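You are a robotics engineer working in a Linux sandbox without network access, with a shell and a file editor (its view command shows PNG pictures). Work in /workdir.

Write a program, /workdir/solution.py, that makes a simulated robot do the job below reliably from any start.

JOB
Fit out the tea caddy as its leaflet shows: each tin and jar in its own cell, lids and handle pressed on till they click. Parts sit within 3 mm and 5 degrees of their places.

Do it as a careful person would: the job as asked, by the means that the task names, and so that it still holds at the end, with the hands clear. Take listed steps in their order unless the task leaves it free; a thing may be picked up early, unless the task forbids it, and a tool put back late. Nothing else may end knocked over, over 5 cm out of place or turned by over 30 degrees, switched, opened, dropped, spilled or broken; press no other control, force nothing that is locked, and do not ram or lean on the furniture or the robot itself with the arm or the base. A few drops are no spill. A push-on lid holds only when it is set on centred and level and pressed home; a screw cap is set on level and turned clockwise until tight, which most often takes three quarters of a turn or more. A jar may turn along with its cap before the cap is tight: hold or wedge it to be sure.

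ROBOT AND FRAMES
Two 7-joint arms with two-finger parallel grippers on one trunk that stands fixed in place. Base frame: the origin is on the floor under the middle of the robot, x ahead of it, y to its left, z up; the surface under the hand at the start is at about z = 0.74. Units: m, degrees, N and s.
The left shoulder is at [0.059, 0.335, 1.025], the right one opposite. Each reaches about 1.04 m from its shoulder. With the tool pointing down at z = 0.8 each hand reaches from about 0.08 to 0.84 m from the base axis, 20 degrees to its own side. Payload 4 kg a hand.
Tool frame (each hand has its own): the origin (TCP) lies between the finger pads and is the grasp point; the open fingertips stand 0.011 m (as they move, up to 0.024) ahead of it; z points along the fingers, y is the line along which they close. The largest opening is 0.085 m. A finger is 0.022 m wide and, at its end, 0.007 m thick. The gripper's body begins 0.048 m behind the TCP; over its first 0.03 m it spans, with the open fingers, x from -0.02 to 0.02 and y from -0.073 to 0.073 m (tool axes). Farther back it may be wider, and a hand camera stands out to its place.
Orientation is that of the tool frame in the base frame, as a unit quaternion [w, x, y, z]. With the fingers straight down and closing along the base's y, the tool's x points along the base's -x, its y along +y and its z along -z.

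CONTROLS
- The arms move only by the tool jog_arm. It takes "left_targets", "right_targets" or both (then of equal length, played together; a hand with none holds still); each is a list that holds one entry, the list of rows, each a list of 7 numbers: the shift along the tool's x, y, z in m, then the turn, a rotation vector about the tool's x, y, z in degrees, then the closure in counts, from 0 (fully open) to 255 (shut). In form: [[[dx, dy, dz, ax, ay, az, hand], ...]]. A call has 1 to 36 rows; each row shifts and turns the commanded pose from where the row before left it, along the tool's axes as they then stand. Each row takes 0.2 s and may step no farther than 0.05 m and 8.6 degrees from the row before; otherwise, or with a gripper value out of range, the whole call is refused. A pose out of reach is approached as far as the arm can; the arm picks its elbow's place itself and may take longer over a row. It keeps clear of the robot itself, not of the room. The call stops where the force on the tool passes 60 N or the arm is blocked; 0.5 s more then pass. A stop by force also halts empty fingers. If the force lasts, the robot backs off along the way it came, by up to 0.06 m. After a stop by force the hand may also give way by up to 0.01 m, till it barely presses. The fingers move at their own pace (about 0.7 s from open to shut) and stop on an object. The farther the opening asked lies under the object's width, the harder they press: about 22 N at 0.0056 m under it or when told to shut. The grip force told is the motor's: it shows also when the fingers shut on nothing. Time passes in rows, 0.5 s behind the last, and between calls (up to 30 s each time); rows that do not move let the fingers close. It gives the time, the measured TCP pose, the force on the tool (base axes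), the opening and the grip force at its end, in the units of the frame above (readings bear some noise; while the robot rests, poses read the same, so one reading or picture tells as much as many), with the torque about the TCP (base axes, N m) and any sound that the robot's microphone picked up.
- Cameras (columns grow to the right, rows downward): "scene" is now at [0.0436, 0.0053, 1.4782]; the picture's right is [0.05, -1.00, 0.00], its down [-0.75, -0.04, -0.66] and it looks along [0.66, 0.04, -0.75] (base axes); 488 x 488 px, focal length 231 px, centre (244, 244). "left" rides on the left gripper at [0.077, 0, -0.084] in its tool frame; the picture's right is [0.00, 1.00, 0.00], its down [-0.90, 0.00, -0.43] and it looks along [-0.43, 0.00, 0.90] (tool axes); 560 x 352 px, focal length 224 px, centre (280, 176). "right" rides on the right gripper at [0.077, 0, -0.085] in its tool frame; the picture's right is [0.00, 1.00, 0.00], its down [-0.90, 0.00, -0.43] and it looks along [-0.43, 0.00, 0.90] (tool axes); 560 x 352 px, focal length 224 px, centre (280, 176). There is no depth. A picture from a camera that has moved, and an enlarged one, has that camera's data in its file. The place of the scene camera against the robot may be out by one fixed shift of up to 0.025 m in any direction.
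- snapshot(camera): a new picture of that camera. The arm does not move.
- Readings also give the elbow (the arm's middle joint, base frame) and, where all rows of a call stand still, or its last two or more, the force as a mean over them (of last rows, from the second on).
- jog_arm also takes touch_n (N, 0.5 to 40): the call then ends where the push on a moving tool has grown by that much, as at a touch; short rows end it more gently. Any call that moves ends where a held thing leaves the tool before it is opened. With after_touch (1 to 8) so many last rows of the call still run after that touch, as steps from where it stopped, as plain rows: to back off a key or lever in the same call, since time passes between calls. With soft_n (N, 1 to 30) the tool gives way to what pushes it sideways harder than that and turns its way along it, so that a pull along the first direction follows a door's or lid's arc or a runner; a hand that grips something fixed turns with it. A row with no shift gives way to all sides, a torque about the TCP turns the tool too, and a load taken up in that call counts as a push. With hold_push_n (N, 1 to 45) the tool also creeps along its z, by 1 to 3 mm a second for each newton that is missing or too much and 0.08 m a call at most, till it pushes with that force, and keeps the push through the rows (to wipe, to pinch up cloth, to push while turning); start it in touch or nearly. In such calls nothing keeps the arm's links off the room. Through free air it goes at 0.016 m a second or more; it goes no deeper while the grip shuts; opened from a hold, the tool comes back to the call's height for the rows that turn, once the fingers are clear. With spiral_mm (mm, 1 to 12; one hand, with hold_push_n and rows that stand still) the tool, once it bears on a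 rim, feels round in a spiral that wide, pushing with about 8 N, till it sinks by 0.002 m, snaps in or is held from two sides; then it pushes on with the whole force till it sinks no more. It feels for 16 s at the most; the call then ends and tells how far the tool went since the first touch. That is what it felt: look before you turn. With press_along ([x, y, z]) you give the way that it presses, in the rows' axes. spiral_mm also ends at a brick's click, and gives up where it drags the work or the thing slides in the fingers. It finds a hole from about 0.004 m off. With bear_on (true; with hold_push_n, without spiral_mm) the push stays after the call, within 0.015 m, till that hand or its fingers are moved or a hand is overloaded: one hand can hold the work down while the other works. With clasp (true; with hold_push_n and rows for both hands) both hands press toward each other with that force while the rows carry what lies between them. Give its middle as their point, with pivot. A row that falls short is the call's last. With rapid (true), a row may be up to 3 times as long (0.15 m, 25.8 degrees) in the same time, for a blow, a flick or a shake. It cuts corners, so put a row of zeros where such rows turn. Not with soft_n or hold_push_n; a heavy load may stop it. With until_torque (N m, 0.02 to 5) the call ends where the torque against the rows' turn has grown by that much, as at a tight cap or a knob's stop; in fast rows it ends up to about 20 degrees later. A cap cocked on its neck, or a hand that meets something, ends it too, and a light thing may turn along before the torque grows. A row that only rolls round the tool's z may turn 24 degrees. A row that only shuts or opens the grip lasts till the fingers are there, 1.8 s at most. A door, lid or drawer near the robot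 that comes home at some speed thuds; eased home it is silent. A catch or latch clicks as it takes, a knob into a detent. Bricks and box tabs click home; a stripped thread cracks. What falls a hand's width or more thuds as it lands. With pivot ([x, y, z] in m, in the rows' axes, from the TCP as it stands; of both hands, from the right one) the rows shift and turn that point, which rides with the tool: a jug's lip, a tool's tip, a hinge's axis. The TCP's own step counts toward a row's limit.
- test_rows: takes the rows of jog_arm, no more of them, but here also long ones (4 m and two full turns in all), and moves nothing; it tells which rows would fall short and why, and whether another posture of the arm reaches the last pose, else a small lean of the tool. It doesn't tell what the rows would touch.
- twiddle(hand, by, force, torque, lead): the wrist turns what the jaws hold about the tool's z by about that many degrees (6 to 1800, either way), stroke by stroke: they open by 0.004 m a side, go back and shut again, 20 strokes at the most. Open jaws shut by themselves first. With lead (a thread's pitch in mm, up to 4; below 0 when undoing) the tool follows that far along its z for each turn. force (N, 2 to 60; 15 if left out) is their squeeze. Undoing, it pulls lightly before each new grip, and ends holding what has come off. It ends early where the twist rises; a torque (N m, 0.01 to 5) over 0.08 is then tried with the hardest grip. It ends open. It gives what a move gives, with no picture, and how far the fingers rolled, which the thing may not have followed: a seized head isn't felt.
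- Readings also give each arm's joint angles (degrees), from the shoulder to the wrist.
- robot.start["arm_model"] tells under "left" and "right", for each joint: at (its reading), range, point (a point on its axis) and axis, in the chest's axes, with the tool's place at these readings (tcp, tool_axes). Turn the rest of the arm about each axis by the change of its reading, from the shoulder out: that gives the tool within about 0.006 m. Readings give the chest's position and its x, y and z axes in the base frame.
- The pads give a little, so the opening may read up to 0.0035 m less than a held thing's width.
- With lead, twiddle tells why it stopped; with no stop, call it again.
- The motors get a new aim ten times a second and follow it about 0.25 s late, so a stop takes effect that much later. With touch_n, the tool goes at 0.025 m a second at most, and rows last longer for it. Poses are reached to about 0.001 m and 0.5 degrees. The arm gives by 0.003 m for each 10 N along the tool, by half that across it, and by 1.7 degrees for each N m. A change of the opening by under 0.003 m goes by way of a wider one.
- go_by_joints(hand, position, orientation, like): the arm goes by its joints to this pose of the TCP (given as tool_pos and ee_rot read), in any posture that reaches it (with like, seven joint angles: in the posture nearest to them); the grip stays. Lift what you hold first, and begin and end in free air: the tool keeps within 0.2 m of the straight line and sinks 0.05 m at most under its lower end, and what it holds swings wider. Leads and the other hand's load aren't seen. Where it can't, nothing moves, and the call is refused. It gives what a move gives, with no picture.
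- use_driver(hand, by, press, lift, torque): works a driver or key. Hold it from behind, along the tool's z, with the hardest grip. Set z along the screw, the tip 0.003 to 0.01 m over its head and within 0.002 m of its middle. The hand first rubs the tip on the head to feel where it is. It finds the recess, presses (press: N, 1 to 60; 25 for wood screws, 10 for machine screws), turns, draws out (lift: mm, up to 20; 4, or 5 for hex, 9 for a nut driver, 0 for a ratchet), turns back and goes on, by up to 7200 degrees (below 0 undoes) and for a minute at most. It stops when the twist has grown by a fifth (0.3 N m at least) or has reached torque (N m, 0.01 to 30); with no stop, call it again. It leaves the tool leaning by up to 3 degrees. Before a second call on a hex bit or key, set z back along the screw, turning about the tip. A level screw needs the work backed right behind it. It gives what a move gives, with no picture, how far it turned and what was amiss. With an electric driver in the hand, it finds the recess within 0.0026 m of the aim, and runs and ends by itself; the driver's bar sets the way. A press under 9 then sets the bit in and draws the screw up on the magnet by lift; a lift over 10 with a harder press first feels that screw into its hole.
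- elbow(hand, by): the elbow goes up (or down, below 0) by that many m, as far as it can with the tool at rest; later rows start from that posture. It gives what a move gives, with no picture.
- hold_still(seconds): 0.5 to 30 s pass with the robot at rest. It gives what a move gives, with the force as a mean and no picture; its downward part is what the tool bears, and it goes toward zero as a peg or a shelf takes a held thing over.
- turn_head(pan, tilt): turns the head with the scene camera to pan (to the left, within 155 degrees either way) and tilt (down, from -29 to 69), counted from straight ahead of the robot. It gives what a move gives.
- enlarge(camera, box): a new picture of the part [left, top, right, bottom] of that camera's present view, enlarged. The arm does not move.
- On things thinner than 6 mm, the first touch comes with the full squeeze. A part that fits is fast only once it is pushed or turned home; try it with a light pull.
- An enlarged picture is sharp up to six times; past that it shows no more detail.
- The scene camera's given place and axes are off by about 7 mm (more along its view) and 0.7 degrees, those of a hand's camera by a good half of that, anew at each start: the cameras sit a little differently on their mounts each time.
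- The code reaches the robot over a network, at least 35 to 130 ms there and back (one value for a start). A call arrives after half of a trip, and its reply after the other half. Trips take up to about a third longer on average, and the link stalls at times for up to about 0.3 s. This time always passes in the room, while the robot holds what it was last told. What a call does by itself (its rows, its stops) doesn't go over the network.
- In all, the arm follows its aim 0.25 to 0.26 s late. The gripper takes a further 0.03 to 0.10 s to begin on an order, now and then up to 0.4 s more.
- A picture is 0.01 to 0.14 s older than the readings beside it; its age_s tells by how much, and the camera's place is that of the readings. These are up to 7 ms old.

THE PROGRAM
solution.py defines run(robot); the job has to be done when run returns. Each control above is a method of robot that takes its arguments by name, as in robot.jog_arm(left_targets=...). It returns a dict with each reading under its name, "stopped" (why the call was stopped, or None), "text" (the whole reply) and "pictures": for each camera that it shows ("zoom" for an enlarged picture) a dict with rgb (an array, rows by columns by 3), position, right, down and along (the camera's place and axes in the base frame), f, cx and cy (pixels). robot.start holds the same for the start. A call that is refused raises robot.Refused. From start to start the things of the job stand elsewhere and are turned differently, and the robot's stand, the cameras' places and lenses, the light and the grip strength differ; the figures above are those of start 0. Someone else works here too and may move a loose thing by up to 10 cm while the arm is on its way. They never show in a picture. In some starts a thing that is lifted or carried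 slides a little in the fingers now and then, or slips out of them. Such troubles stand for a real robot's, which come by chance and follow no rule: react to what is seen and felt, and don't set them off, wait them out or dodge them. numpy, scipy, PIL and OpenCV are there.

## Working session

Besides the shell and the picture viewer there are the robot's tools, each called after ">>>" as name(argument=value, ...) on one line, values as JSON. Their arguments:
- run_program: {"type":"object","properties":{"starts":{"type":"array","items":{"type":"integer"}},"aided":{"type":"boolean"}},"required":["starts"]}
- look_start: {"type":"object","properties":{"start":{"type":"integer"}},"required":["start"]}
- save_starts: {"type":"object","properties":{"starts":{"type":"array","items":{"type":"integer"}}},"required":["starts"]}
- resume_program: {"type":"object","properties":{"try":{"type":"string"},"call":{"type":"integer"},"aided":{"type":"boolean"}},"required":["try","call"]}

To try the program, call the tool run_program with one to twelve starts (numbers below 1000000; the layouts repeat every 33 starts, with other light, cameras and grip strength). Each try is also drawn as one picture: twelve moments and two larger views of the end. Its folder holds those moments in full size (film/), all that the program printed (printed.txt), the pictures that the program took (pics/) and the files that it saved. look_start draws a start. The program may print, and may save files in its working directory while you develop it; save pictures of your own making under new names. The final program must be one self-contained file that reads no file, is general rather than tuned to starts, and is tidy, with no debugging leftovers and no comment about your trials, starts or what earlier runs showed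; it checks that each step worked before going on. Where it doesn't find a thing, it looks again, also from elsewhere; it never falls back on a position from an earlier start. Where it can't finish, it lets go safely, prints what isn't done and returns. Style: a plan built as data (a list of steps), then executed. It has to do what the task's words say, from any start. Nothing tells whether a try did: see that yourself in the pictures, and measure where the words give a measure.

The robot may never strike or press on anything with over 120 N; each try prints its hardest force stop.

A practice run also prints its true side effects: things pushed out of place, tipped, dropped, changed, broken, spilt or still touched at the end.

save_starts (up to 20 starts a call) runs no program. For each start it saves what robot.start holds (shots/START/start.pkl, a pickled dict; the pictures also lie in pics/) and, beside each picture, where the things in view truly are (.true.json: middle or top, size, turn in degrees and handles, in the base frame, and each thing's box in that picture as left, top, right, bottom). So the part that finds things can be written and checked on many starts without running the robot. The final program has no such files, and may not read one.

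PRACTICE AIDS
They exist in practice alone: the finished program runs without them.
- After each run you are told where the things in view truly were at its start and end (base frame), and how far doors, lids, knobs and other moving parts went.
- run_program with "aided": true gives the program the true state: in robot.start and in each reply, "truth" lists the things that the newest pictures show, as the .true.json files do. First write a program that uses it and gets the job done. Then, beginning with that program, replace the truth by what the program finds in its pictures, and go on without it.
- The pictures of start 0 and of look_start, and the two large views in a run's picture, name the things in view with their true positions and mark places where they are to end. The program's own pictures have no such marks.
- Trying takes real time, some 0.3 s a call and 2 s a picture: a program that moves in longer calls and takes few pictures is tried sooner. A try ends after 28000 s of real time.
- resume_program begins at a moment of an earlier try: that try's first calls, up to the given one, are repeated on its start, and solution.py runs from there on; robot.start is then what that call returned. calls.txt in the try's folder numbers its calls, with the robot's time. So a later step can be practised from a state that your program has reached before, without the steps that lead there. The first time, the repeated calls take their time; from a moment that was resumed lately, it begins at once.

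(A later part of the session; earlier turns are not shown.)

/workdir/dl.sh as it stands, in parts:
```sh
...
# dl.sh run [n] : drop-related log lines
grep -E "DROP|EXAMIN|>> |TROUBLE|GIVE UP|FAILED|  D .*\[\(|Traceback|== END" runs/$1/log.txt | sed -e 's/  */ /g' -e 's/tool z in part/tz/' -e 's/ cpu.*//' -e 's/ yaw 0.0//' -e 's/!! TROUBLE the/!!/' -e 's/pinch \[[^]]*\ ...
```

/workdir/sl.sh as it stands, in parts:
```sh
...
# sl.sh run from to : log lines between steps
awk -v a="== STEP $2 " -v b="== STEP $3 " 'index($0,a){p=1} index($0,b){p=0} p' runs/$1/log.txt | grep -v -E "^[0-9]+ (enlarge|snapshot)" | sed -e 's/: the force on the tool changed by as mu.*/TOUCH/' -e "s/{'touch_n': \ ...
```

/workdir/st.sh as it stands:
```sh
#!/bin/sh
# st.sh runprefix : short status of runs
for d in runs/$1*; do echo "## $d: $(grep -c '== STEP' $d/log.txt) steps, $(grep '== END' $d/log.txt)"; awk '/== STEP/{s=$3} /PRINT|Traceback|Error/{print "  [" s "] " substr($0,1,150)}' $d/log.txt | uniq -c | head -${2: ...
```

>>> run_program(starts=[45,46,47,48,49,50,51,52,53,54,55,56], aided=true)

```text
start 45: the program ran to its end; ended at 875 s after 742 calls; force stops 0; side effects: none; picture: runs/019_start45/film.png
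truly, at the start (base frame, m): tea caddy middle [0.447, 0.111, 0.761], turned 34.0 degrees; short divider middle [0.605, 0.47, 0.766], turned 0.0 degrees; short divider middle [0.605, 0.41, 0.766], turned 0.0 degrees; short divider middle [0.605, 0.35, 0.766], turned 0.0 degrees; long divider middle [0.699, 0.41, 0.766], turned -90.0 degrees; black tea tin middle [0.883, -0.268, 0.782], turned 127.0 degrees; green tea tin middle [0.723, -0.022, 0.782], turned 176.0 degrees; mint tea tin middle [0.718, -0.268, 0.787], turned 18.0 degrees; lemon tea tin middle [0.627, -0.108, 0.787], turned -61.0 degrees; coffee jar middle [0.378, -0.262, 0.776], turned -38.0 degrees; cocoa jar middle [0.427, -0.123, 0.776], turned -18.0 degrees; sugar jar middle [0.712, 0.112, 0.776], turned 38.0 degrees; honey jar middle [0.64, -0.256, 0.781], turned -90.0 degrees; tin lid middle [0.669, 0.207, 0.748], turned -101.0 degrees; tin lid middle [0.648, 0.027, 0.748], turned 85.0 degrees; tin lid middle [0.839, -0.166, 0.748], turned -70.0 degrees
truly, at the end (base frame, m): tea caddy middle [0.447, 0.111, 0.761], turned 34.0 degrees; short divider middle [0.496, 0.143, 0.77], turned -56.0 degrees; short divider middle [0.447, 0.11, 0.77], turned -56.0 degrees; short divider middle [0.398, 0.077, 0.77], turned -56.0 degrees; long divider middle [0.447, 0.11, 0.77], turned 34.0 degrees; black tea tin middle [0.356, 0.087, 0.792], turned -126.0 degrees; green tea tin middle [0.405, 0.118, 0.792], turned 162.0 degrees; mint tea tin middle [0.454, 0.152, 0.792], turned 67.0 degrees; lemon tea tin middle [0.502, 0.185, 0.792], turned -27.0 degrees; coffee jar middle [0.389, 0.037, 0.786], turned -35.0 degrees; cocoa jar middle [0.439, 0.069, 0.786], turned 15.0 degrees; sugar jar middle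 [0.488, 0.101, 0.786], turned 42.0 degrees; honey jar middle [0.537, 0.136, 0.786], turned -26.0 degrees; tin lid middle [0.405, 0.118, 0.83], turned -23.0 degrees; tin lid middle [0.356, 0.087, 0.83], turned 91.0 degrees; tin lid middle [0.454, 0.152, 0.83], turned -95.0 degrees

start 46: the program ran to its end; ended at 925 s after 780 calls; force stops 0; side effects: none; picture: runs/019_start46/film.png
truly, at the start (base frame, m): tea caddy middle [0.58, 0.095, 0.761], turned -90.0 degrees; short divider middle [0.605, 0.47, 0.766], turned 0.0 degrees; short divider middle [0.605, 0.41, 0.766], turned 0.0 degrees; short divider middle [0.605, 0.35, 0.766], turned 0.0 degrees; long divider middle [0.699, 0.41, 0.766], turned -90.0 degrees; black tea tin middle [0.562, -0.43, 0.782], turned 65.0 degrees; green tea tin middle [0.72, -0.112, 0.787], turned -90.0 degrees; mint tea tin middle [0.644, -0.21, 0.787], turned 59.0 degrees; lemon tea tin middle [0.705, -0.033, 0.782], turned 106.0 degrees; coffee jar middle [0.593, -0.332, 0.781], turned 119.0 degrees; cocoa jar middle [0.835, -0.184, 0.776], turned -151.0 degrees; sugar jar middle [0.447, -0.262, 0.776], turned 162.0 degrees; honey jar middle [0.875, -0.366, 0.776], turned -66.0 degrees; tin lid middle [0.457, 0.108, 0.748], turned -157.0 degrees; tin lid middle [0.556, -0.117, 0.753], turned -51.0 degrees; tin lid middle [0.56, -0.256, 0.753], turned 90.0 degrees
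truly, at the end (base frame, m): tea caddy middle [0.58, 0.095, 0.761], turned -90.0 degrees; short divider middle [0.58, 0.036, 0.77], turned 0.0 degrees; short divider middle [0.58, 0.095, 0.77], turned 0.0 degrees; short divider middle [0.58, 0.154, 0.77], turned 0.0 degrees; long divider middle [0.58, 0.095, 0.77], turned -90.0 degrees; black tea tin middle [0.609, 0.184, 0.792], turned 169.0 degrees; green tea tin middle [0.608, 0.125, 0.792], turned -72.0 degrees; mint tea tin middle [0.609, 0.067, 0.792], turned 118.0 degrees; lemon tea tin middle [0.61, 0.005, 0.792], turned 137.0 degrees; coffee jar middle [0.551, 0.184, 0.786], turned 104.0 degrees; cocoa jar middle [0.55, 0.124, 0.786], turned 147.0 degrees; sugar jar middle [0.551, 0.065, 0.786], turned 118.0 degrees; honey jar middle [0.551, 0.005, 0.786], turned -110.0 degrees; tin lid middle [0.609, 0.184, 0.83], turned -172.0 degrees; tin lid middle [0.608, 0.125, 0.83], turned -83.0 degrees; tin lid middle [0.61, 0.005, 0.83], turned -165.0 degrees

start 47: the program ran to its end; ended at 926 s after 773 calls; force stops 0; side effects: none; picture: runs/019_start47/film.png
truly, at the start (base frame, m): tea caddy middle [0.534, 0.079, 0.761], turned 167.0 degrees; short divider middle [0.605, 0.47, 0.766], turned 0.0 degrees; short divider middle [0.605, 0.41, 0.766], turned 0.0 degrees; short divider middle [0.605, 0.35, 0.766], turned 0.0 degrees; long divider middle [0.699, 0.41, 0.766], turned -90.0 degrees; black tea tin middle [0.705, -0.408, 0.782], turned 68.0 degrees; green tea tin middle [0.595, -0.447, 0.782], turned 163.0 degrees; mint tea tin middle [0.821, -0.375, 0.782], turned 28.0 degrees; lemon tea tin middle [0.834, -0.276, 0.782], turned -90.0 degrees; coffee jar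 middle [0.386, -0.161, 0.776], turned -53.0 degrees; cocoa jar middle [0.473, -0.176, 0.776], turned 59.0 degrees; sugar jar middle [0.402, -0.077, 0.776], turned 59.0 degrees; honey jar middle [0.71, -0.28, 0.781], turned -106.0 degrees; tin lid middle [0.56, -0.112, 0.753], turned 90.0 degrees; tin lid middle [0.706, -0.186, 0.753], turned -91.0 degrees; tin lid middle [0.439, -0.339, 0.748], turned -178.0 degrees
truly, at the end (base frame, m): tea caddy middle [0.534, 0.079, 0.761], turned 167.0 degrees; short divider middle [0.475, 0.091, 0.77], turned -103.0 degrees; short divider middle [0.534, 0.078, 0.77], turned -103.0 degrees; short divider middle [0.592, 0.065, 0.77], turned -103.0 degrees; long divider middle [0.533, 0.078, 0.77], turned -13.0 degrees; black tea tin middle [0.613, 0.03, 0.792], turned 100.0 degrees; green tea tin middle [0.557, 0.042, 0.792], turned 178.0 degrees; mint tea tin middle [0.498, 0.057, 0.792], turned 46.0 degrees; lemon tea tin middle [0.44, 0.068, 0.792], turned -92.0 degrees; coffee jar middle [0.627, 0.088, 0.786], turned -80.0 degrees; cocoa jar middle [0.569, 0.1, 0.786], turned 46.0 degrees; sugar jar middle [0.512, 0.113, 0.786], turned 135.0 degrees; honey jar middle [0.454, 0.128, 0.786], turned -74.0 degrees; tin lid middle [0.613, 0.03, 0.83], turned 78.0 degrees; tin lid middle [0.557, 0.042, 0.83], turned -149.0 degrees; tin lid middle [0.44, 0.068, 0.83], turned -145.0 degrees

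start 48: the program ran to its end; ended at 1097 s after 912 calls; force stops 0; side effects: none; picture: runs/019_start48/film.png
truly, at the start (base frame, m): tea caddy middle [0.647, 0.101, 0.761], turned -92.0 degrees; short divider middle [0.605, 0.47, 0.766], turned 0.0 degrees; short divider middle [0.605, 0.41, 0.766], turned 0.0 degrees; short divider middle [0.605, 0.35, 0.766], turned 0.0 degrees; long divider middle [0.699, 0.41, 0.766], turned -90.0 degrees; black tea tin middle [0.648, -0.327, 0.787], turned 64.0 degrees; green tea tin middle [0.431, -0.102, 0.782], turned -14.0 degrees; mint tea tin middle [0.522, -0.42, 0.782], turned 0.0 degrees; lemon tea tin middle [0.72, -0.184, 0.787], turned -90.0 degrees; coffee jar middle [0.359, -0.239, 0.776], turned 64.0 degrees; cocoa jar middle [0.667, -0.106, 0.781], turned 52.0 degrees; sugar jar middle [0.473, 0.034, 0.776], turned -176.0 degrees; honey jar middle [0.64, -0.256, 0.781], turned -90.0 degrees; tin lid middle [0.826, -0.168, 0.748], turned 145.0 degrees; tin lid middle [0.566, -0.15, 0.753], turned 74.0 degrees; tin lid middle [0.725, -0.299, 0.753], turned -179.0 degrees
truly, at the end (base frame, m): tea caddy middle [0.647, 0.101, 0.761], turned -92.0 degrees; short divider middle [0.646, 0.042, 0.77], turned -2.0 degrees; short divider middle [0.648, 0.1, 0.77], turned -2.0 degrees; short divider middle [0.649, 0.159, 0.77], turned -2.0 degrees; long divider middle [0.647, 0.1, 0.77], turned -91.0 degrees; black tea tin middle [0.679, 0.19, 0.792], turned 153.0 degrees; green tea tin middle [0.677, 0.128, 0.792], turned -26.0 degrees; mint tea tin middle [0.675, 0.071, 0.792], turned 14.0 degrees; lemon tea tin middle [0.674, 0.012, 0.792], turned -42.0 degrees; coffee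 jar middle [0.62, 0.19, 0.786], turned 107.0 degrees; cocoa jar middle [0.619, 0.131, 0.786], turned 35.0 degrees; sugar jar middle [0.616, 0.072, 0.786], turned 77.0 degrees; honey jar middle [0.615, 0.014, 0.786], turned -151.0 degrees; tin lid middle [0.677, 0.128, 0.83], turned 162.0 degrees; tin lid middle [0.679, 0.19, 0.83], turned 42.0 degrees; tin lid middle [0.674, 0.012, 0.83], turned -122.0 degrees

start 49: the program ran to its end; ended at 866 s after 730 calls; force stops 0; side effects: none; picture: runs/019_start49/film.png
truly, at the start (base frame, m): tea caddy middle [0.567, 0.132, 0.761], turned -179.0 degrees; short divider middle [0.605, 0.47, 0.766], turned 0.0 degrees; short divider middle [0.605, 0.41, 0.766], turned 0.0 degrees; short divider middle [0.605, 0.35, 0.766], turned 0.0 degrees; long divider middle [0.699, 0.41, 0.766], turned -90.0 degrees; black tea tin middle [0.409, -0.171, 0.782], turned -15.0 degrees; green tea tin middle [0.74, -0.408, 0.782], turned 165.0 degrees; mint tea tin middle [0.386, -0.364, 0.782], turned 10.0 degrees; lemon tea tin middle [0.877, -0.283, 0.782], turned -99.0 degrees; coffee jar middle [0.587, -0.316, 0.781], turned 7.0 degrees; cocoa jar middle [0.64, -0.126, 0.781], turned 127.0 degrees; sugar jar middle [0.683, -0.021, 0.776], turned -111.0 degrees; honey jar middle [0.531, -0.43, 0.776], turned -65.0 degrees; tin lid middle [0.82, -0.177, 0.748], turned -162.0 degrees; tin lid middle [0.673, -0.254, 0.753], turned -144.0 degrees; tin lid middle [0.582, 0.01, 0.748], turned 147.0 degrees
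truly, at the end (base frame, m): tea caddy middle [0.567, 0.132, 0.761], turned -179.0 degrees; short divider middle [0.508, 0.132, 0.77], turned -89.0 degrees; short divider middle [0.566, 0.132, 0.77], turned -89.0 degrees; short divider middle [0.625, 0.133, 0.77], turned -89.0 degrees; long divider middle [0.567, 0.133, 0.77], turned 1.0 degrees; black tea tin middle [0.655, 0.104, 0.792], turned 31.0 degrees; green tea tin middle [0.596, 0.103, 0.792], turned 169.0 degrees; mint tea tin middle [0.538, 0.101, 0.792], turned 88.0 degrees; lemon tea tin middle [0.478, 0.102, 0.792], turned -99.0 degrees; coffee jar middle [0.657, 0.163, 0.786], turned 38.0 degrees; cocoa jar middle [0.597, 0.162, 0.786], turned 127.0 degrees; sugar jar middle [0.529, 0.024, 0.776], turned -96.0 degrees; honey jar middle [0.531, -0.43, 0.776], turned -65.0 degrees; tin lid middle [0.478, 0.102, 0.83], turned 168.0 degrees; tin lid middle [0.538, 0.101, 0.83], turned -142.0 degrees; tin lid middle [0.655, 0.104, 0.83], turned -136.0 degrees

start 50: the program ran to its end; ended at 1008 s after 767 calls; force stops 0; side effects: none; picture: runs/019_start50/film.png
truly, at the start (base frame, m): tea caddy middle [0.58, 0.095, 0.761], turned -90.0 degrees; short divider middle [0.605, 0.47, 0.766], turned 0.0 degrees; short divider middle [0.605, 0.41, 0.766], turned 0.0 degrees; short divider middle [0.605, 0.35, 0.766], turned 0.0 degrees; long divider middle [0.699, 0.41, 0.766], turned -90.0 degrees; black tea tin middle [0.72, -0.256, 0.787], turned -90.0 degrees; green tea tin middle [0.569, -0.25, 0.787], turned -71.0 degrees; mint tea tin middle [0.842, -0.179, 0.782], turned 32.0 degrees; lemon tea tin middle [0.707, 0.176, 0.782], turned -77.0 degrees; coffee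 jar middle [0.463, -0.354, 0.776], turned 150.0 degrees; cocoa jar middle [0.551, -0.155, 0.781], turned 10.0 degrees; sugar jar middle [0.674, -0.16, 0.781], turned 79.0 degrees; honey jar middle [0.441, -0.098, 0.776], turned -160.0 degrees; tin lid middle [0.452, -0.27, 0.748], turned 72.0 degrees; tin lid middle [0.681, -0.436, 0.748], turned 98.0 degrees; tin lid middle [0.599, -0.414, 0.748], turned -80.0 degrees
truly, at the end (base frame, m): tea caddy middle [0.58, 0.095, 0.761], turned -90.0 degrees; short divider middle [0.58, 0.036, 0.77], turned 0.0 degrees; short divider middle [0.58, 0.096, 0.77], turned 0.0 degrees; short divider middle [0.58, 0.154, 0.77], turned 0.0 degrees; long divider middle [0.579, 0.095, 0.77], turned -90.0 degrees; black tea tin middle [0.61, 0.184, 0.792], turned -59.0 degrees; green tea tin middle [0.609, 0.124, 0.792], turned -63.0 degrees; mint tea tin middle [0.608, 0.064, 0.792], turned 78.0 degrees; lemon tea tin middle [0.689, 0.021, 0.782], turned -49.0 degrees; coffee jar middle [0.463, -0.354, 0.776], turned 150.0 degrees; cocoa jar middle [0.551, -0.155, 0.781], turned 11.0 degrees; sugar jar middle [0.674, -0.16, 0.781], turned 79.0 degrees; honey jar middle [0.441, -0.098, 0.776], turned -160.0 degrees; tin lid middle [0.452, -0.27, 0.748], turned 72.0 degrees; tin lid middle [0.681, -0.436, 0.748], turned 98.0 degrees; tin lid middle [0.599, -0.414, 0.748], turned -80.0 degrees

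start 51: the program ran to its end; ended at 424 s after 331 calls; force stops 0; side effects: none; picture: runs/019_start51/film.png
truly, at the start (base frame, m): tea caddy middle [0.557, 0.044, 0.761], turned -87.0 degrees; short divider middle [0.605, 0.42, 0.766], turned 0.0 degrees; short divider middle [0.605, 0.36, 0.766], turned 0.0 degrees; short divider middle [0.605, 0.3, 0.766], turned 0.0 degrees; long divider middle [0.699, 0.36, 0.766], turned -90.0 degrees; black tea tin middle [0.846, -0.336, 0.782], turned -68.0 degrees; green tea tin middle [0.702, -0.045, 0.782], turned 70.0 degrees; mint tea tin middle [0.639, -0.216, 0.787], turned 166.0 degrees; lemon tea tin middle [0.827, -0.427, 0.782], turned 54.0 degrees; coffee jar middle [0.574, -0.378, 0.781], turned -176.0 degrees; cocoa jar middle [0.881, -0.221, 0.776], turned 13.0 degrees; sugar jar middle [0.355, -0.433, 0.776], turned -4.0 degrees; honey jar middle [0.623, -0.314, 0.781], turned 176.0 degrees; tin lid middle [0.459, -0.152, 0.748], turned 78.0 degrees; tin lid middle [0.559, -0.173, 0.753], turned -168.0 degrees; tin lid middle [0.536, -0.496, 0.748], turned 110.0 degrees
truly, at the end (base frame, m): tea caddy middle [0.556, 0.044, 0.761], turned -87.0 degrees; short divider middle [0.559, -0.015, 0.77], turned 3.0 degrees; short divider middle [0.556, 0.044, 0.77], turned 3.0 degrees; short divider middle [0.553, 0.103, 0.77], turned 3.0 degrees; long divider middle [0.556, 0.044, 0.77], turned -87.0 degrees; black tea tin middle [0.689, 0.141, 0.782], turned -83.0 degrees; green tea tin middle [0.702, -0.045, 0.782], turned 70.0 degrees; mint tea tin middle [0.639, -0.216, 0.787], turned 166.0 degrees; lemon tea tin middle [0.827, -0.427, 0.782], turned 54.0 degrees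; coffee jar middle [0.574, -0.378, 0.781], turned -176.0 degrees; cocoa jar middle [0.881, -0.221, 0.776], turned 13.0 degrees; sugar jar middle [0.355, -0.433, 0.776], turned -4.0 degrees; honey jar middle [0.623, -0.314, 0.781], turned 176.0 degrees; tin lid middle [0.459, -0.152, 0.748], turned 78.0 degrees; tin lid middle [0.559, -0.173, 0.753], turned -168.0 degrees; tin lid middle [0.536, -0.496, 0.748], turned 110.0 degrees

start 52: the program ran to its end; ended at 569 s after 466 calls; force stops 0; side effects: none; picture: runs/019_start52/film.png
truly, at the start (base frame, m): tea caddy middle [0.569, 0.094, 0.761], turned -10.0 degrees; short divider middle [0.605, 0.42, 0.766], turned 0.0 degrees; short divider middle [0.605, 0.36, 0.766], turned 0.0 degrees; short divider middle [0.605, 0.3, 0.766], turned 0.0 degrees; long divider middle [0.699, 0.36, 0.766], turned -90.0 degrees; black tea tin middle [0.437, -0.218, 0.782], turned -59.0 degrees; green tea tin middle [0.583, -0.151, 0.787], turned -126.0 degrees; mint tea tin middle [0.823, -0.237, 0.782], turned -27.0 degrees; lemon tea tin middle [0.925, -0.296, 0.782], turned -167.0 degrees; coffee jar middle [0.81, -0.465, 0.776], turned -48.0 degrees; cocoa jar middle [0.64, -0.234, 0.781], turned -90.0 degrees; sugar jar middle [0.683, -0.053, 0.776], turned -37.0 degrees; honey jar middle [0.537, -0.478, 0.776], turned 103.0 degrees; tin lid middle [0.362, -0.322, 0.748], turned 110.0 degrees; tin lid middle [0.437, -0.352, 0.748], turned -2.0 degrees; tin lid middle [0.656, -0.483, 0.748], turned 4.0 degrees
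truly, at the end (base frame, m): tea caddy middle [0.569, 0.094, 0.761], turned -10.0 degrees; short divider middle [0.627, 0.084, 0.77], turned -100.0 degrees; short divider middle [0.569, 0.094, 0.77], turned -100.0 degrees; short divider middle [0.51, 0.104, 0.77], turned -100.0 degrees; long divider middle [0.569, 0.093, 0.77], turned -10.0 degrees; black tea tin middle [0.485, 0.138, 0.792], turned -24.0 degrees; green tea tin middle [0.544, 0.128, 0.792], turned -124.0 degrees; mint tea tin middle [0.601, 0.119, 0.792], turned -66.0 degrees; lemon tea tin middle [0.57, -0.02, 0.782], turned -64.0 degrees; coffee jar middle [0.81, -0.465, 0.776], turned -48.0 degrees; cocoa jar middle [0.64, -0.234, 0.781], turned -90.0 degrees; sugar jar middle [0.683, -0.053, 0.776], turned -37.0 degrees; honey jar middle [0.537, -0.478, 0.776], turned 103.0 degrees; tin lid middle [0.362, -0.322, 0.748], turned 110.0 degrees; tin lid middle [0.437, -0.352, 0.748], turned -2.0 degrees; tin lid middle [0.656, -0.483, 0.748], turned 4.0 degrees

start 53: the program ran to its end; ended at 834 s after 652 calls; force stops 0; side effects: none; picture: runs/019_start53/film.png
truly, at the start (base frame, m): tea caddy middle [0.565, 0.107, 0.761], turned -162.0 degrees; short divider middle [0.605, 0.47, 0.766], turned 0.0 degrees; short divider middle [0.605, 0.41, 0.766], turned 0.0 degrees; short divider middle [0.605, 0.35, 0.766], turned 0.0 degrees; long divider middle [0.699, 0.41, 0.766], turned -90.0 degrees; black tea tin middle [0.789, -0.417, 0.782], turned -56.0 degrees; green tea tin middle [0.411, -0.05, 0.782], turned 175.0 degrees; mint tea tin middle [0.798, -0.25, 0.782], turned -121.0 degrees; lemon tea tin middle [0.723, -0.127, 0.787], turned -85.0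 degrees; coffee jar middle [0.666, -0.329, 0.781], turned -157.0 degrees; cocoa jar middle [0.69, -0.04, 0.776], turned 177.0 degrees; sugar jar middle [0.64, -0.112, 0.781], turned -90.0 degrees; honey jar middle [0.665, -0.204, 0.781], turned 129.0 degrees; tin lid middle [0.557, -0.125, 0.753], turned 165.0 degrees; tin lid middle [0.444, -0.363, 0.748], turned -63.0 degrees; tin lid middle [0.56, -0.256, 0.753], turned 90.0 degrees
truly, at the end (base frame, m): tea caddy middle [0.565, 0.107, 0.761], turned -162.0 degrees; short divider middle [0.509, 0.089, 0.77], turned -72.0 degrees; short divider middle [0.564, 0.107, 0.77], turned -72.0 degrees; short divider middle [0.621, 0.126, 0.77], turned -72.0 degrees; long divider middle [0.565, 0.107, 0.77], turned 18.0 degrees; black tea tin middle [0.657, 0.105, 0.792], turned -22.0 degrees; green tea tin middle [0.601, 0.088, 0.792], turned -152.0 degrees; mint tea tin middle [0.545, 0.07, 0.792], turned -74.0 degrees; lemon tea tin middle [0.488, 0.051, 0.792], turned -63.0 degrees; coffee jar middle [0.639, 0.163, 0.786], turned -109.0 degrees; cocoa jar middle [0.582, 0.144, 0.786], turned 180.0 degrees; sugar jar middle [0.527, 0.127, 0.786], turned -42.0 degrees; honey jar middle [0.471, 0.108, 0.786], turned 177.0 degrees; tin lid middle [0.657, 0.105, 0.83], turned 153.0 degrees; tin lid middle [0.545, 0.07, 0.83], turned -90.0 degrees; tin lid middle [0.601, 0.088, 0.83], turned 94.0 degrees

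start 54: the program ran to its end; ended at 924 s after 713 calls; force stops 0; side effects: none; picture: runs/019_start54/film.png
truly, at the start (base frame, m): tea caddy middle [0.514, 0.121, 0.761], turned -11.0 degrees; short divider middle [0.605, 0.47, 0.766], turned 0.0 degrees; short divider middle [0.605, 0.41, 0.766], turned 0.0 degrees; short divider middle [0.605, 0.35, 0.766], turned 0.0 degrees; long divider middle [0.699, 0.41, 0.766], turned -90.0 degrees; black tea tin middle [0.597, -0.329, 0.787], turned -40.0 degrees; green tea tin middle [0.72, -0.112, 0.787], turned -90.0 degrees; mint tea tin middle [0.863, -0.19, 0.782], turned -64.0 degrees; lemon tea tin middle [0.555, -0.141, 0.787], turned -98.0 degrees; coffee jar middle [0.629, -0.424, 0.776], turned -146.0 degrees; cocoa jar middle [0.37, -0.324, 0.776], turned 157.0 degrees; sugar jar middle [0.826, -0.287, 0.776], turned 129.0 degrees; honey jar middle [0.827, -0.416, 0.776], turned -90.0 degrees; tin lid middle [0.459, -0.109, 0.748], turned -70.0 degrees; tin lid middle [0.638, -0.102, 0.753], turned 142.0 degrees; tin lid middle [0.641, -0.206, 0.753], turned -126.0 degrees
truly, at the end (base frame, m): tea caddy middle [0.515, 0.121, 0.761], turned -11.0 degrees; short divider middle [0.573, 0.109, 0.77], turned -101.0 degrees; short divider middle [0.515, 0.121, 0.77], turned -101.0 degrees; short divider middle [0.457, 0.133, 0.77], turned -101.0 degrees; long divider middle [0.515, 0.121, 0.77], turned -11.0 degrees; black tea tin middle [0.432, 0.168, 0.792], turned 13.0 degrees; green tea tin middle [0.49, 0.155, 0.792], turned -100.0 degrees; mint tea tin middle [0.548, 0.143, 0.792], turned -90.0 degrees; lemon tea tin middle [0.607, 0.131, 0.792], turned -87.0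 degrees; coffee jar middle [0.421, 0.109, 0.786], turned -83.0 degrees; cocoa jar middle [0.481, 0.098, 0.786], turned -103.0 degrees; sugar jar middle [0.539, 0.086, 0.786], turned -100.0 degrees; honey jar middle [0.596, 0.075, 0.786], turned -72.0 degrees; tin lid middle [0.432, 0.168, 0.83], turned -36.0 degrees; tin lid middle [0.49, 0.155, 0.83], turned 70.0 degrees; tin lid middle [0.548, 0.143, 0.83], turned -150.0 degrees

start 55: the program ran to its end; ended at 956 s after 731 calls; force stops 0; side effects: none; picture: runs/019_start55/film.png
truly, at the start (base frame, m): tea caddy middle [0.659, 0.051, 0.761], turned -85.0 degrees; short divider middle [0.605, 0.42, 0.766], turned 0.0 degrees; short divider middle [0.605, 0.36, 0.766], turned 0.0 degrees; short divider middle [0.605, 0.3, 0.766], turned 0.0 degrees; long divider middle [0.699, 0.36, 0.766], turned -90.0 degrees; black tea tin middle [0.839, -0.305, 0.782], turned 107.0 degrees; green tea tin middle [0.683, -0.277, 0.787], turned -56.0 degrees; mint tea tin middle [0.599, -0.307, 0.787], turned 25.0 degrees; lemon tea tin middle [0.838, -0.387, 0.782], turned -21.0 degrees; coffee jar middle [0.622, -0.48, 0.776], turned 22.0 degrees; cocoa jar middle [0.343, -0.283, 0.776], turned -136.0 degrees; sugar jar middle [0.702, -0.19, 0.781], turned -163.0 degrees; honey jar middle [0.776, -0.475, 0.776], turned -55.0 degrees; tin lid middle [0.56, -0.162, 0.753], turned 90.0 degrees; tin lid middle [0.495, -0.025, 0.748], turned -87.0 degrees; tin lid middle [0.445, -0.31, 0.748], turned 105.0 degrees
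truly, at the end (base frame, m): tea caddy middle [0.659, 0.051, 0.761], turned -85.0 degrees; short divider middle [0.664, -0.008, 0.77], turned 5.0 degrees; short divider middle [0.659, 0.051, 0.77], turned 5.0 degrees; short divider middle [0.654, 0.11, 0.77], turned 4.0 degrees; long divider middle [0.659, 0.051, 0.77], turned -85.0 degrees; black tea tin middle [0.681, 0.142, 0.792], turned 172.0 degrees; green tea tin middle [0.687, 0.083, 0.792], turned 24.0 degrees; mint tea tin middle [0.691, 0.025, 0.792], turned 44.0 degrees; lemon tea tin middle [0.694, -0.034, 0.792], turned 30.0 degrees; coffee jar middle [0.622, 0.137, 0.786], turned 25.0 degrees; cocoa jar middle [0.627, 0.079, 0.786], turned -117.0 degrees; sugar jar middle [0.632, 0.019, 0.786], turned -38.0 degrees; honey jar middle [0.637, -0.04, 0.786], turned 9.0 degrees; tin lid middle [0.687, 0.083, 0.83], turned 49.0 degrees; tin lid middle [0.681, 0.142, 0.83], turned -82.0 degrees; tin lid middle [0.694, -0.034, 0.83], turned 125.0 degrees

start 56: the program ran to its end; ended at 932 s after 753 calls; force stops 0; side effects: none; picture: runs/019_start56/film.png
truly, at the start (base frame, m): tea caddy middle [0.609, 0.095, 0.761], turned -100.0 degrees; short divider middle [0.605, 0.47, 0.766], turned 0.0 degrees; short divider middle [0.605, 0.41, 0.766], turned 0.0 degrees; short divider middle [0.605, 0.35, 0.766], turned 0.0 degrees; long divider middle [0.699, 0.41, 0.766], turned -90.0 degrees; black tea tin middle [0.602, -0.427, 0.782], turned -73.0 degrees; green tea tin middle [0.452, 0.005, 0.782], turned 80.0 degrees; mint tea tin middle [0.716, -0.286, 0.787], turned 66.0 degrees; lemon tea tin middle [0.836, -0.33, 0.782], turned 27.0 degrees; coffee jar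 middle [0.704, -0.191, 0.781], turned 60.0 degrees; cocoa jar middle [0.5, -0.388, 0.776], turned 67.0 degrees; sugar jar middle [0.415, -0.109, 0.776], turned -18.0 degrees; honey jar middle [0.38, -0.228, 0.776], turned 71.0 degrees; tin lid middle [0.59, -0.102, 0.753], turned -100.0 degrees; tin lid middle [0.62, -0.191, 0.753], turned 178.0 degrees; tin lid middle [0.56, -0.256, 0.753], turned 90.0 degrees
truly, at the end (base frame, m): tea caddy middle [0.608, 0.095, 0.761], turned -100.0 degrees; short divider middle [0.598, 0.037, 0.77], turned -10.0 degrees; short divider middle [0.608, 0.095, 0.77], turned -10.0 degrees; short divider middle [0.618, 0.153, 0.77], turned -10.0 degrees; long divider middle [0.608, 0.095, 0.77], turned -100.0 degrees; black tea tin middle [0.652, 0.177, 0.792], turned -74.0 degrees; green tea tin middle [0.641, 0.118, 0.792], turned 54.0 degrees; mint tea tin middle [0.632, 0.059, 0.792], turned 131.0 degrees; lemon tea tin middle [0.621, 0.001, 0.792], turned 107.0 degrees; coffee jar middle [0.594, 0.187, 0.786], turned 81.0 degrees; cocoa jar middle [0.584, 0.129, 0.786], turned 98.0 degrees; sugar jar middle [0.574, 0.07, 0.786], turned -40.0 degrees; honey jar middle [0.564, 0.013, 0.786], turned 77.0 degrees; tin lid middle [0.652, 0.177, 0.83], turned -66.0 degrees; tin lid middle [0.641, 0.118, 0.83], turned -121.0 degrees; tin lid middle [0.632, 0.059, 0.83], turned 172.0 degrees
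```

```bash
cd /workdir; ./st.sh 019 8
```

```text
## runs/019_start45: 21 steps, == END 742 875.4 cpu 86 real 1240
      1   [] PRINT short divider: the handle is not in sight
      1   [9] PRINT the green tea does not sit well and is set in again
      1   [12] PRINT the lemon tea does not sit well and is set in again
      1   [13] PRINT the lemon tea does not sit well and is set in again
      1   [14] PRINT the lemon tea does not sit well and is set in again
      1   [16] PRINT The caddy is fitted out.
## runs/019_start46: 23 steps, == END 780 924.9 cpu 88 real 1349
      1   [8] PRINT the mint tea does not sit well and is set in again
      1   [8] PRINT the black tea does not sit well and is set in again
      1   [13] PRINT the cocoa does not sit well and is set in again
      1   [14] PRINT sugar: the sugar slipped out of the hand
      2   [14] PRINT sugar: the caddy is not where it was
      1   [16] PRINT The caddy is fitted out.
## runs/019_start47: 22 steps, == END 773 926.2 cpu 89 real 1327
      1   [5] PRINT green tea: the green tea is not where it was
      1   [9] PRINT the green tea does not sit well and is set in again
      1   [11] PRINT the lemon tea does not sit well and is set in again
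      1   [14] PRINT the mint tea does not sit well and is set in again
      1   [6] PRINT mint tea: the caddy is not where it was
      1   [16] PRINT The caddy is fitted out.
## runs/019_start48: 26 steps, == END 912 1096.5 cpu 103 real 1512
      1   [8] PRINT the black tea does not sit well and is set in again
      1   [14] PRINT the coffee does not sit well and is set in again
      1   [12] PRINT the green tea does not sit well and is set in again
      6   [5] PRINT the green tea does not sit well and is set in again
      1   [16] PRINT The caddy is fitted out.
## runs/019_start49: 24 steps, == END 730 866.4 cpu 85 real 1310
      1   [9] PRINT the black tea does not sit well and is set in again
      1   [12] PRINT coffee: no free way for the right hand
      8   [14] PRINT sugar: no free way for the right hand
      1   [14] PRINT Not done: sugar, honey, handle
## runs/019_start50: 17 steps, == END 767 1007.7 cpu 146 real 1496
      1   [3] PRINT long divider: the long divider slipped out of the hand
      1   [5] PRINT green tea: the green tea slipped out of the hand
      2   [7] PRINT lemon tea: the lemon tea slipped out of the hand
      1   [7] PRINT lemon tea: the lemon tea can't be set down in this hold
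      5   [7] PRINT lemon tea: the lemon tea does not go home
      1   [7] PRINT Not done: lemon tea, lid on the black tea, lid on the green tea, lid on the mint tea, lid on the lemon tea, coffee, cocoa, sugar, honey, handle
## runs/019_start51: 12 steps, == END 331 423.8 cpu 69 real 697
      1   [4] PRINT black tea: the black tea is not where it was
      7   [4] PRINT black tea: the caddy is not where it was
      1   [4] PRINT Not done: black tea, green tea, mint tea, lemon tea, lid on the black tea, lid on the green tea, lid on the mint tea, lid on the lemon tea, coff
## runs/019_start52: 16 steps, == END 466 568.7 cpu 76 real 893
      1   [0] PRINT short divider: the short divider slipped out of the hand
      1   [7] PRINT lemon tea: the lemon tea slipped out of the hand
      7   [7] PRINT lemon tea: the caddy is not where it was
      1   [7] PRINT Not done: lemon tea, lid on the black tea, lid on the green tea, lid on the mint tea, lid on the lemon tea, coffee, cocoa, sugar, honey, handle
## runs/019_start53: 17 steps, == END 652 834.2 cpu 76 real 1215
      1   [16] PRINT The caddy is fitted out.
## runs/019_start54: 18 steps, == END 713 923.5 cpu 83 real 1292
      1   [7] PRINT lemon tea: the lemon tea slipped out of the hand
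      1   [16] PRINT The caddy is fitted out.
## runs/019_start55: 21 steps, == END 731 956.0 cpu 86 real 1338
      1   [7] PRINT the lemon tea does not sit well and is set in again
      1   [12] PRINT coffee: the coffee is not where it was
      2   [14] PRINT sugar: the caddy is not where it was
      1   [16] PRINT The caddy is fitted out.
## runs/019_start56: 21 steps, == END 753 932.2 cpu 99 real 1331
      1   [0] PRINT short divider: the short divider slipped out of the hand
      2   [13] PRINT cocoa: the cocoa can't be set down in this hold
      1   [14] PRINT sugar: the sugar slipped out of the hand
      1   [16] PRINT The caddy is fitted out.
```

```bash
cd /workdir; grep -n -B4 "TROUBLE the caddy is not where" runs/019_start{46,47,51,52,55}/log.txt | grep -E "M  caddy|enlarge|snapshot" | cut -c1-170 | head -70
```

```text
runs/019_start46/log.txt-890-664 enlarge {'camera': 'right'} 
runs/019_start46/log.txt-891-   M  caddy None [] d [0. 0. 0.] [-0. -0.  0.] err [-1.4  1.  -0.1] yaw 0.0 lean 0.0/0
runs/019_start46/log.txt-914-680 enlarge {'camera': 'right'} 
runs/019_start46/log.txt-915-   M  caddy None [] d [0. 0. 0.] [-0. -0.  0.] err [-1.5  1.1 -0.1] yaw -0.0 lean 0.0/0
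runs/019_start47/log.txt-919-666 enlarge {'camera': 'right'} 
runs/019_start47/log.txt-920-   M  caddy None [] d [0. 0. 0.] [ 0. -0.  0.] err [-0.4 -0.  -0.1] yaw 0.3 lean 0.0/0
runs/019_start51/log.txt-311-251 enlarge {'camera': 'right'} 
runs/019_start51/log.txt-312-   M  caddy None [] d [0. 0. 0.] [-0. -0. -0.] err [ 0.1  0.7 -0.1] yaw -0.1 lean 0.0/0
runs/019_start51/log.txt-339-263 enlarge {'camera': 'right'} 
runs/019_start51/log.txt-340-   M  caddy None [] d [0. 0. 0.] [ 0.  0. -0.] err [ 0.1  0.7 -0.1] yaw -0.1 lean 0.0/0
runs/019_start51/log.txt-367-275 enlarge {'camera': 'right'} 
runs/019_start51/log.txt-368-   M  caddy None [] d [0. 0. 0.] [0. 0. 0.] err [ 0.1  0.7 -0.1] yaw -0.1 lean 0.0/0
runs/019_start51/log.txt-394-286 enlarge {'camera': 'right'} 
runs/019_start51/log.txt-395-   M  caddy None [] d [0. 0. 0.] [-0. -0. -0.] err [ 0.1  0.8 -0.1] yaw -0.1 lean 0.0/0
runs/019_start51/log.txt-422-298 enlarge {'camera': 'right'} 
runs/019_start51/log.txt-423-   M  caddy None [] d [0. 0. 0.] [ 0. -0.  0.] err [ 0.1  0.7 -0.1] yaw -0.1 lean 0.0/0
runs/019_start51/log.txt-449-309 enlarge {'camera': 'right'} 
runs/019_start51/log.txt-450-   M  caddy None [] d [0. 0. 0.] [-0. -0. -0.] err [ 0.1  0.7 -0.1] yaw -0.1 lean 0.0/0
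runs/019_start51/log.txt-476-320 enlarge {'camera': 'right'} 
runs/019_start51/log.txt-477-   M  caddy None [] d [0. 0. 0.] [-0. -0.  0.] err [ 0.1  0.7 -0.1] yaw -0.1 lean 0.0/0
runs/019_start52/log.txt-505-384 enlarge {'camera': 'right'} 
runs/019_start52/log.txt-506-   M  caddy None [] d [0. 0. 0.] [-0. -0. -0.] err [ 0.3  0.3 -0.1] yaw 0.1 lean 0.0/0
runs/019_start52/log.txt-529-395 enlarge {'camera': 'right'} 
runs/019_start52/log.txt-530-   M  caddy None [] d [0. 0. 0.] [-0. -0. -0.] err [ 0.3  0.3 -0.1] yaw 0.1 lean 0.0/0
runs/019_start52/log.txt-553-406 enlarge {'camera': 'right'} 
runs/019_start52/log.txt-554-   M  caddy None [] d [0. 0. 0.] [ 0. -0. -0.] err [ 0.3  0.3 -0.1] yaw 0.1 lean 0.0/0
runs/019_start52/log.txt-579-419 enlarge {'camera': 'right'} 
runs/019_start52/log.txt-580-   M  caddy None [] d [0. 0. 0.] [-0. -0.  0.] err [ 0.3  0.3 -0.1] yaw 0.1 lean 0.0/0
runs/019_start52/log.txt-603-430 enlarge {'camera': 'right'} 
runs/019_start52/log.txt-604-   M  caddy None [] d [0. 0. 0.] [-0.  0.  0.] err [ 0.3  0.3 -0.1] yaw 0.1 lean 0.0/0
runs/019_start52/log.txt-628-442 enlarge {'camera': 'right'} 
runs/019_start52/log.txt-629-   M  caddy None [] d [0. 0. 0.] [ 0.  0. -0.] err [ 0.3  0.3 -0.1] yaw 0.1 lean 0.0/0
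runs/019_start52/log.txt-652-453 enlarge {'camera': 'right'} 
runs/019_start52/log.txt-653-   M  caddy None [] d [0. 0. 0.] [-0.  0.  0.] err [ 0.2  0.3 -0.1] yaw 0.1 lean 0.0/0
runs/019_start55/log.txt-831-625 enlarge {'camera': 'right'} 
runs/019_start55/log.txt-832-   M  caddy None [] d [0. 0. 0.] [ 0.  0. -0.] err [ 1.4 -0.5 -0.1] yaw -0.4 lean 0.0/0
runs/019_start55/log.txt-854-640 enlarge {'camera': 'right'} 
runs/019_start55/log.txt-855-   M  caddy None [] d [0. 0. 0.] [-0. -0.  0.] err [ 1.3 -0.6 -0.1] yaw -0.4 lean 0.0/0
```

```bash
cd /workdir; for s in 45 46 47 48 49 50 51 52 53 54 55 56; do echo -n "$s: "; grep "M  caddy" runs/019_start$s/log.txt | sed -e 's/.*\[\([0-9.]*\), \([0-9.]*\)\] d.*/\1/' | awk '{printf "%d ", $1*10}' | sed -e 's/ //g'; echo; done; grep "OFF" runs/019_start48/log.txt | tail -12
```

```text
45: 9999899998999999999899991099999991010991089999910899999889899879899889899999999
46: 78798797989589899998999999899999998889888999999999998999999889909909999999889997
47: 999999999999999999999999999999999109999999999999999109799999999998990999999999999
48: 9989999899999989999109999999998999999999999999988999998910999988998888898888898898888989999998
49: 999999989989898999999989999991099109999999999910999109897899999910858585889585
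50: 9989899899999989999998899998999999989999999999999999999999999999999999999999999999
51: 88699899999959999999909090100909090
52: 999998998989979798999999999899999909090909090909
53: 9999899999998999999999999991010101099899910991010109101010999999910999999
54: 999109999999999999998989999899999999999108999999999999999910899999999991097
55: 9989899998999989999999899999999999999998899998999999999999909909999991099999
56: 9988498983839979699999999998999999999998999999999999999899999999999999
   OFF green 1.8 mint  1.4 lemon 0.2 black 1.6 coffe 1.4 cocoa 0.4
   OFF green 1.9 mint  1.3 lemon 0.4 black 1.3 cocoa 0.7 sugar 0.7
   OFF mint  1.1 lemon 1.1 black 1.1 cocoa 0.1 sugar 1.1 coffe 0.6
   OFF mint  1.1 lemon 1.1 black 1.1 cocoa 0.2 sugar 1.1 coffe 0.6
   OFF mint  1.1 lemon 1.1 black 1.1 cocoa 0.2 sugar 1.2 coffe 0.6
   OFF mint  1.1 lemon 1.0 black 1.2 cocoa 0.2 sugar 1.0 coffe 0.6
   OFF mint  1.2 lemon 1.0 black 1.2 cocoa 0.1 sugar 1.0 coffe 0.6
   OFF mint  1.1 lemon 1.1 black 1.0 cocoa 0.2 sugar 1.2 coffe 0.5
   OFF mint  1.2 lemon 1.0 black 1.2 cocoa 0.1 sugar 1.1 coffe 0.6
   OFF mint  1.2 lemon 1.0 black 1.3 cocoa 0.1 sugar 1.0 coffe 0.6 green 1.6
   OFF mint  1.4 lemon 0.4 black 1.6 cocoa 0.6 sugar 1.1 coffe 1.0 green 1.5 honey 1.2
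   OFF mint  1.5 lemon 0.4 black 1.3 cocoa 0.6 sugar 1.1 coffe 1.0 green 1.1 honey 1.1
```

```bash
cd /workdir; awk '/green tea does not sit well/{c++} c==3' runs/019_start48/log.txt | grep -v -E "^[0-9]+ (enlarge|snapshot)" | sed -e 's/: the force on the tool changed by as mu.*/TOUCH/' -e "s/{'touch_n': \([0-9]*\)}/t\1/" -e 's/, / /g' -e 's/  */ /g' | cut -c1-160 | head -60
```

```text
PRINT the green tea does not sit well and is set in again
 OFF mint 1.1 lemon 1.1 black 1.1 cocoa 0.2 sugar 1.2 coffe 0.6
== STEP 5 green tea call 734 t 892.1 cpu 89
 >> pick left cost 1.9 pinch [ 0. 0. 83.2] tool z in part [-0.21 -0.0 -0.98] at [678.6 129.7 847.9] cpu 89
735 893.4 jog l 1 [0.6376 0.073 0.9995] F [-0.7 -0.2 -0.4] w 0.0647 
737 897.1 jog l 15 [0.6919 0.1493 0.9545] F [1.3 -0.6 0.3] w 0.0647 
 M green tea True [0.81 0.81] d [ 0.1 -0.4 -0. ] [ 0. -0. 0.] err [ 0. -0.4 1.6] yaw 0.0 lean 0.0/0
739 899.0 jog l 2 [0.6834 0.1362 0.8874] F [0.1 -0.4 -1.0] w 0.0647 
 M green tea True [0.81 0.81] d [-0.2 0.2 0. ] [-0. -0. -0.] err [-0.2 -0.2 1.6] yaw 0.0 lean 0.0/0
741 900.0 jog l 1 [0.6815 0.1337 0.8774] F [0.2 -1.0 0.2] w 0.0647 
742 903.0 jog l 8 t4 [0.678 0.1292 0.8485] F [0.6 0.1 0.4] w 0.0647 
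743 903.7 jog l 1 [0.678 0.1293 0.8484] F [0.4 0.3 0.5] w 0.0647 
744 905.2 jog l 1 [0.6779 0.1293 0.8485] F [0.0 -0.2 -0.9] w 0.0499 
 M caddy True [0.86 0.86] d [ 0.5 -0. -0. ] [0. 0. 0.] err [ 0.6 -0.5 -0.1] yaw 0.5 lean 0.0/0
 M held green tea True [0.81 0.87] d [0.9 1.9 1.5] [ 1.4 -0.3 0. ] err [0.5 1.9 3.1] yaw 0.0 lean 1.4/0
747 906.7 jog l 1 [0.6779 0.1293 0.8485] F [-0.2 -0.4 1.2] w 0.0568 
748 908.4 jog l 6 [0.6776 0.1294 0.8889] F [-0.5 0.6 0.3] w 0.0568 
749 909.6 jog l 3 [0.686 0.1617 0.9997] F [0.2 0.0 -0.8] w 0.0568 
 M caddy True [0.87 0.87] d [0.1 0.3 0. ] [0. 0. 0.] err [ 0.6 -0.3 -0.1] yaw 0.5 lean 0.0/0
 M sugar True [0.44 0.66] d [ 0.2 0.1 -0. ] [-0. -0. -0.] err [ 0.4 -0.1 -0.3] yaw 0.0 lean 0.0/0
 M cocoa True [0.87 0.91] d [-0. -0.1 -0. ] [ 0. -0. 0.] err [-0.2 -0.2 -0.3] yaw 0.0 lean 0.0/0
 M coffee True [0.81 0.77] d [0. 0. 0.] [ 0. -0. 0.] err [-0.1 -0.8 -0.3] yaw 0.0 lean 0.0/0
 M lemon tea True [0.78 0.59] d [ 0.1 0. -0. ] [ 0. -0. 0.] err [ 0.2 -1.2 1.6] yaw 0.0 lean 0.0/0
 M mint tea True [0.73 0.73] d [-0. -0. -0.] [ 0. -0. 0.] err [ 0.3 -0.1 1.6] yaw 0.0 lean 0.0/0
 M green tea True [0.5 0.71] d [-1.1 -2.5 -0. ] [ 0. -0. 0.] err [-0.2 -0. 1.6] yaw 0.0 lean 0.0/0
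 M black tea True [0.69 0.69] d [-0.1 0. -0. ] [-0. 0. -0.] err [-0.2 -0.5 1.6] yaw 0.0 lean 0.0/0
751 911.0 jog l 1 [0.6774 0.1643 1.0004] F [-0.2 -0.1 -0.3] w 0.0568 
753 914.2 jog l 13 [0.6376 0.0719 1.0001] F [-0.4 0.2 0.1] w 0.0568 
754 915.0 jog l 1 [0.6375 0.0721 0.9994] F [0.1 -0.5 -0.5] w 0.0568 
 M caddy True [0.88 0.88] d [-0.4 -0.1 0. ] [ 0. 0. -0.1] err [ 0.2 -0.4 -0.1] yaw 0.5 lean 0.0/0
 M green tea True [0.91 0.9] d [0.2 0.7 0. ] [ 0. -0. -0.] err [-0.4 0.5 1.6] yaw 0.0 lean 0.0/0
```

```bash
cd /workdir; for s in 45 46 47 55; do echo "## $s"; grep -E "OFF|does not sit|== STEP" runs/019_start$s/log.txt | sed -e 's/ call.*//' -e 's/does not sit.*/REDO/' | awk '/== STEP/{s=$3" "$4; next} {print s, $0}' | sed -e 's/  */ /g' | awk 'NF>3' | tail -22; done | cut -c1-120
```

```text
## 45
4 black OFF black 0.6
5 green OFF black 0.5 green 1.7
6 mint OFF black 0.6 green 1.7 mint 0.9
7 lemon OFF black 0.6 green 1.6 mint 0.8 lemon 0.9
8 lid OFF black 1.0 green 1.4 mint 0.9 lemon 0.8
9 lid PRINT the green tea REDO
9 lid OFF black 1.5 mint 1.1 lemon 1.1
5 green OFF black 1.2 mint 0.8 lemon 0.8 green 1.4
10 lid OFF black 1.3 mint 1.6 lemon 0.9 green 1.6
11 lid OFF black 1.1 mint 0.7 lemon 1.7 green 1.2
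12 coffee PRINT the lemon tea REDO
12 coffee OFF black 1.5 mint 0.8 green 0.7 coffe 0.4
7 lemon OFF black 1.2 mint 1.8 green 1.6 coffe 0.8 lemon 2.0
13 cocoa PRINT the lemon tea REDO
13 cocoa OFF black 1.2 mint 1.8 green 1.6 coffe 0.6 cocoa 0.8
7 lemon OFF black 1.3 mint 1.9 green 1.8 coffe 0.8 cocoa 0.8 lemon 2.0
14 sugar PRINT the lemon tea REDO
14 sugar OFF black 1.3 mint 2.0 green 2.0 coffe 1.2 cocoa 1.0 sugar 1.6
7 lemon OFF black 1.3 mint 1.9 green 1.8 coffe 0.8 cocoa 0.8 sugar 1.6 lemon 2.0
15 honey OFF black 1.3 mint 0.8 green 1.7 coffe 0.4 cocoa 1.0 sugar 1.9 lemon 1.6 honey 0.9
16 handle OFF black 1.7 mint 1.1 green 1.8 coffe 0.4 cocoa 1.0 sugar 2.1 lemon 1.6 honey 0.9
## 46
4 black OFF black 0.1
5 green OFF black 0.5 green 1.4
6 mint OFF black 0.3 green 1.5 mint 1.6
7 lemon OFF black 0.3 green 1.8 mint 1.7 lemon 0.4
8 lid PRINT the mint tea REDO
8 lid PRINT the black tea REDO
8 lid OFF green 1.5 lemon 0.3
4 black OFF green 1.5 lemon 0.2 black 0.9
6 mint OFF green 1.6 lemon 0.4 black 1.2 mint 1.5
9 lid OFF green 0.9 lemon 0.0 black 1.0 mint 1.5
10 lid OFF green 1.0 lemon 1.2 black 0.6 mint 1.4
11 lid OFF green 0.5 lemon 1.5 black 0.4 mint 1.3
12 coffee OFF green 0.5 lemon 1.5 black 0.5 mint 1.3 coffe 0.9
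13 cocoa PRINT the cocoa REDO
13 cocoa OFF green 0.9 lemon 1.6 black 0.6 mint 1.9 coffe 0.9
13 cocoa OFF green 1.8 lemon 1.5 black 1.2 mint 1.2 coffe 1.3 cocoa 1.2
14 sugar OFF green 1.1 lemon 1.6 black 0.6 mint 1.9 coffe 1.3 cocoa 1.1 sugar 0.3
15 honey OFF green 1.2 lemon 1.3 black 0.8 mint 1.2 coffe 1.3 cocoa 1.2 sugar 0.1 honey 0.9
16 handle OFF green 1.5 lemon 1.4 black 0.9 mint 2.2 coffe 1.3 cocoa 1.3 sugar 0.2 honey 0.9
## 47
4 black OFF black 0.4
5 green OFF black 0.3 green 2.0
6 mint OFF black 0.4 green 1.9 mint 1.3
7 lemon OFF black 0.3 green 1.9 mint 1.1 lemon 1.7
8 lid OFF black 0.4 green 2.0 mint 1.2 lemon 2.0
9 lid PRINT the green tea REDO
9 lid OFF black 0.5 mint 1.2 lemon 1.6
5 green OFF black 0.2 mint 1.3 lemon 1.5 green 1.0
10 lid OFF black 0.4 mint 1.5 lemon 1.6 green 1.3
11 lid PRINT the lemon tea REDO
11 lid OFF black 0.5 mint 1.6 green 1.1
7 lemon OFF black 0.6 mint 1.5 green 1.0 lemon 1.5
12 coffee OFF black 0.3 mint 1.5 green 1.0 lemon 1.6 coffe 0.8
13 cocoa OFF black 0.2 mint 2.0 green 1.0 lemon 1.6 coffe 0.7 cocoa 0.6
14 sugar PRINT the mint tea REDO
14 sugar OFF black 0.7 green 1.1 lemon 1.6 coffe 0.6 cocoa 0.9 sugar 0.8
6 mint OFF black 0.3 green 0.9 lemon 1.2 coffe 0.5 cocoa 1.1 sugar 1.2 mint 0.8
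15 honey OFF black 0.4 green 1.2 lemon 0.7 coffe 0.5 cocoa 1.1 sugar 1.1 mint 0.9 honey 1.3
16 handle OFF black 0.7 green 1.2 lemon 0.7 coffe 0.6 cocoa 1.0 sugar 0.9 mint 1.5 honey 1.3
## 55
4 black OFF black 0.0
5 green OFF black 0.0 green 1.6
6 mint OFF black 0.0 green 1.1 mint 0.2
7 lemon PRINT the lemon tea REDO
7 lemon OFF black 0.0 green 1.1 mint 0.2
7 lemon OFF black 0.0 green 1.1 mint 0.0 lemon 1.4
8 lid OFF black 0.7 green 0.9 mint 0.3 lemon 1.8
9 lid OFF black 1.4 green 0.9 mint 0.5 lemon 1.3
10 lid OFF black 0.5 green 1.1 mint 0.7 lemon 1.8
11 lid OFF black 0.7 green 1.1 mint 0.8 lemon 1.2
12 coffee OFF black 0.7 green 1.0 mint 0.8 lemon 1.3 coffe 0.6
13 cocoa OFF black 0.8 green 1.1 mint 0.7 lemon 1.2 coffe 0.9 cocoa 0.7
14 sugar OFF black 0.6 green 0.8 mint 0.6 lemon 1.5 coffe 0.7 cocoa 0.4 sugar 0.5
15 honey OFF black 0.6 green 1.0 mint 0.7 lemon 1.1 coffe 0.5 cocoa 0.4 sugar 0.4 honey 1.0
16 handle OFF black 0.8 green 1.2 mint 1.3 lemon 1.4 coffe 1.0 cocoa 0.9 sugar 0.3 honey 0.9
```

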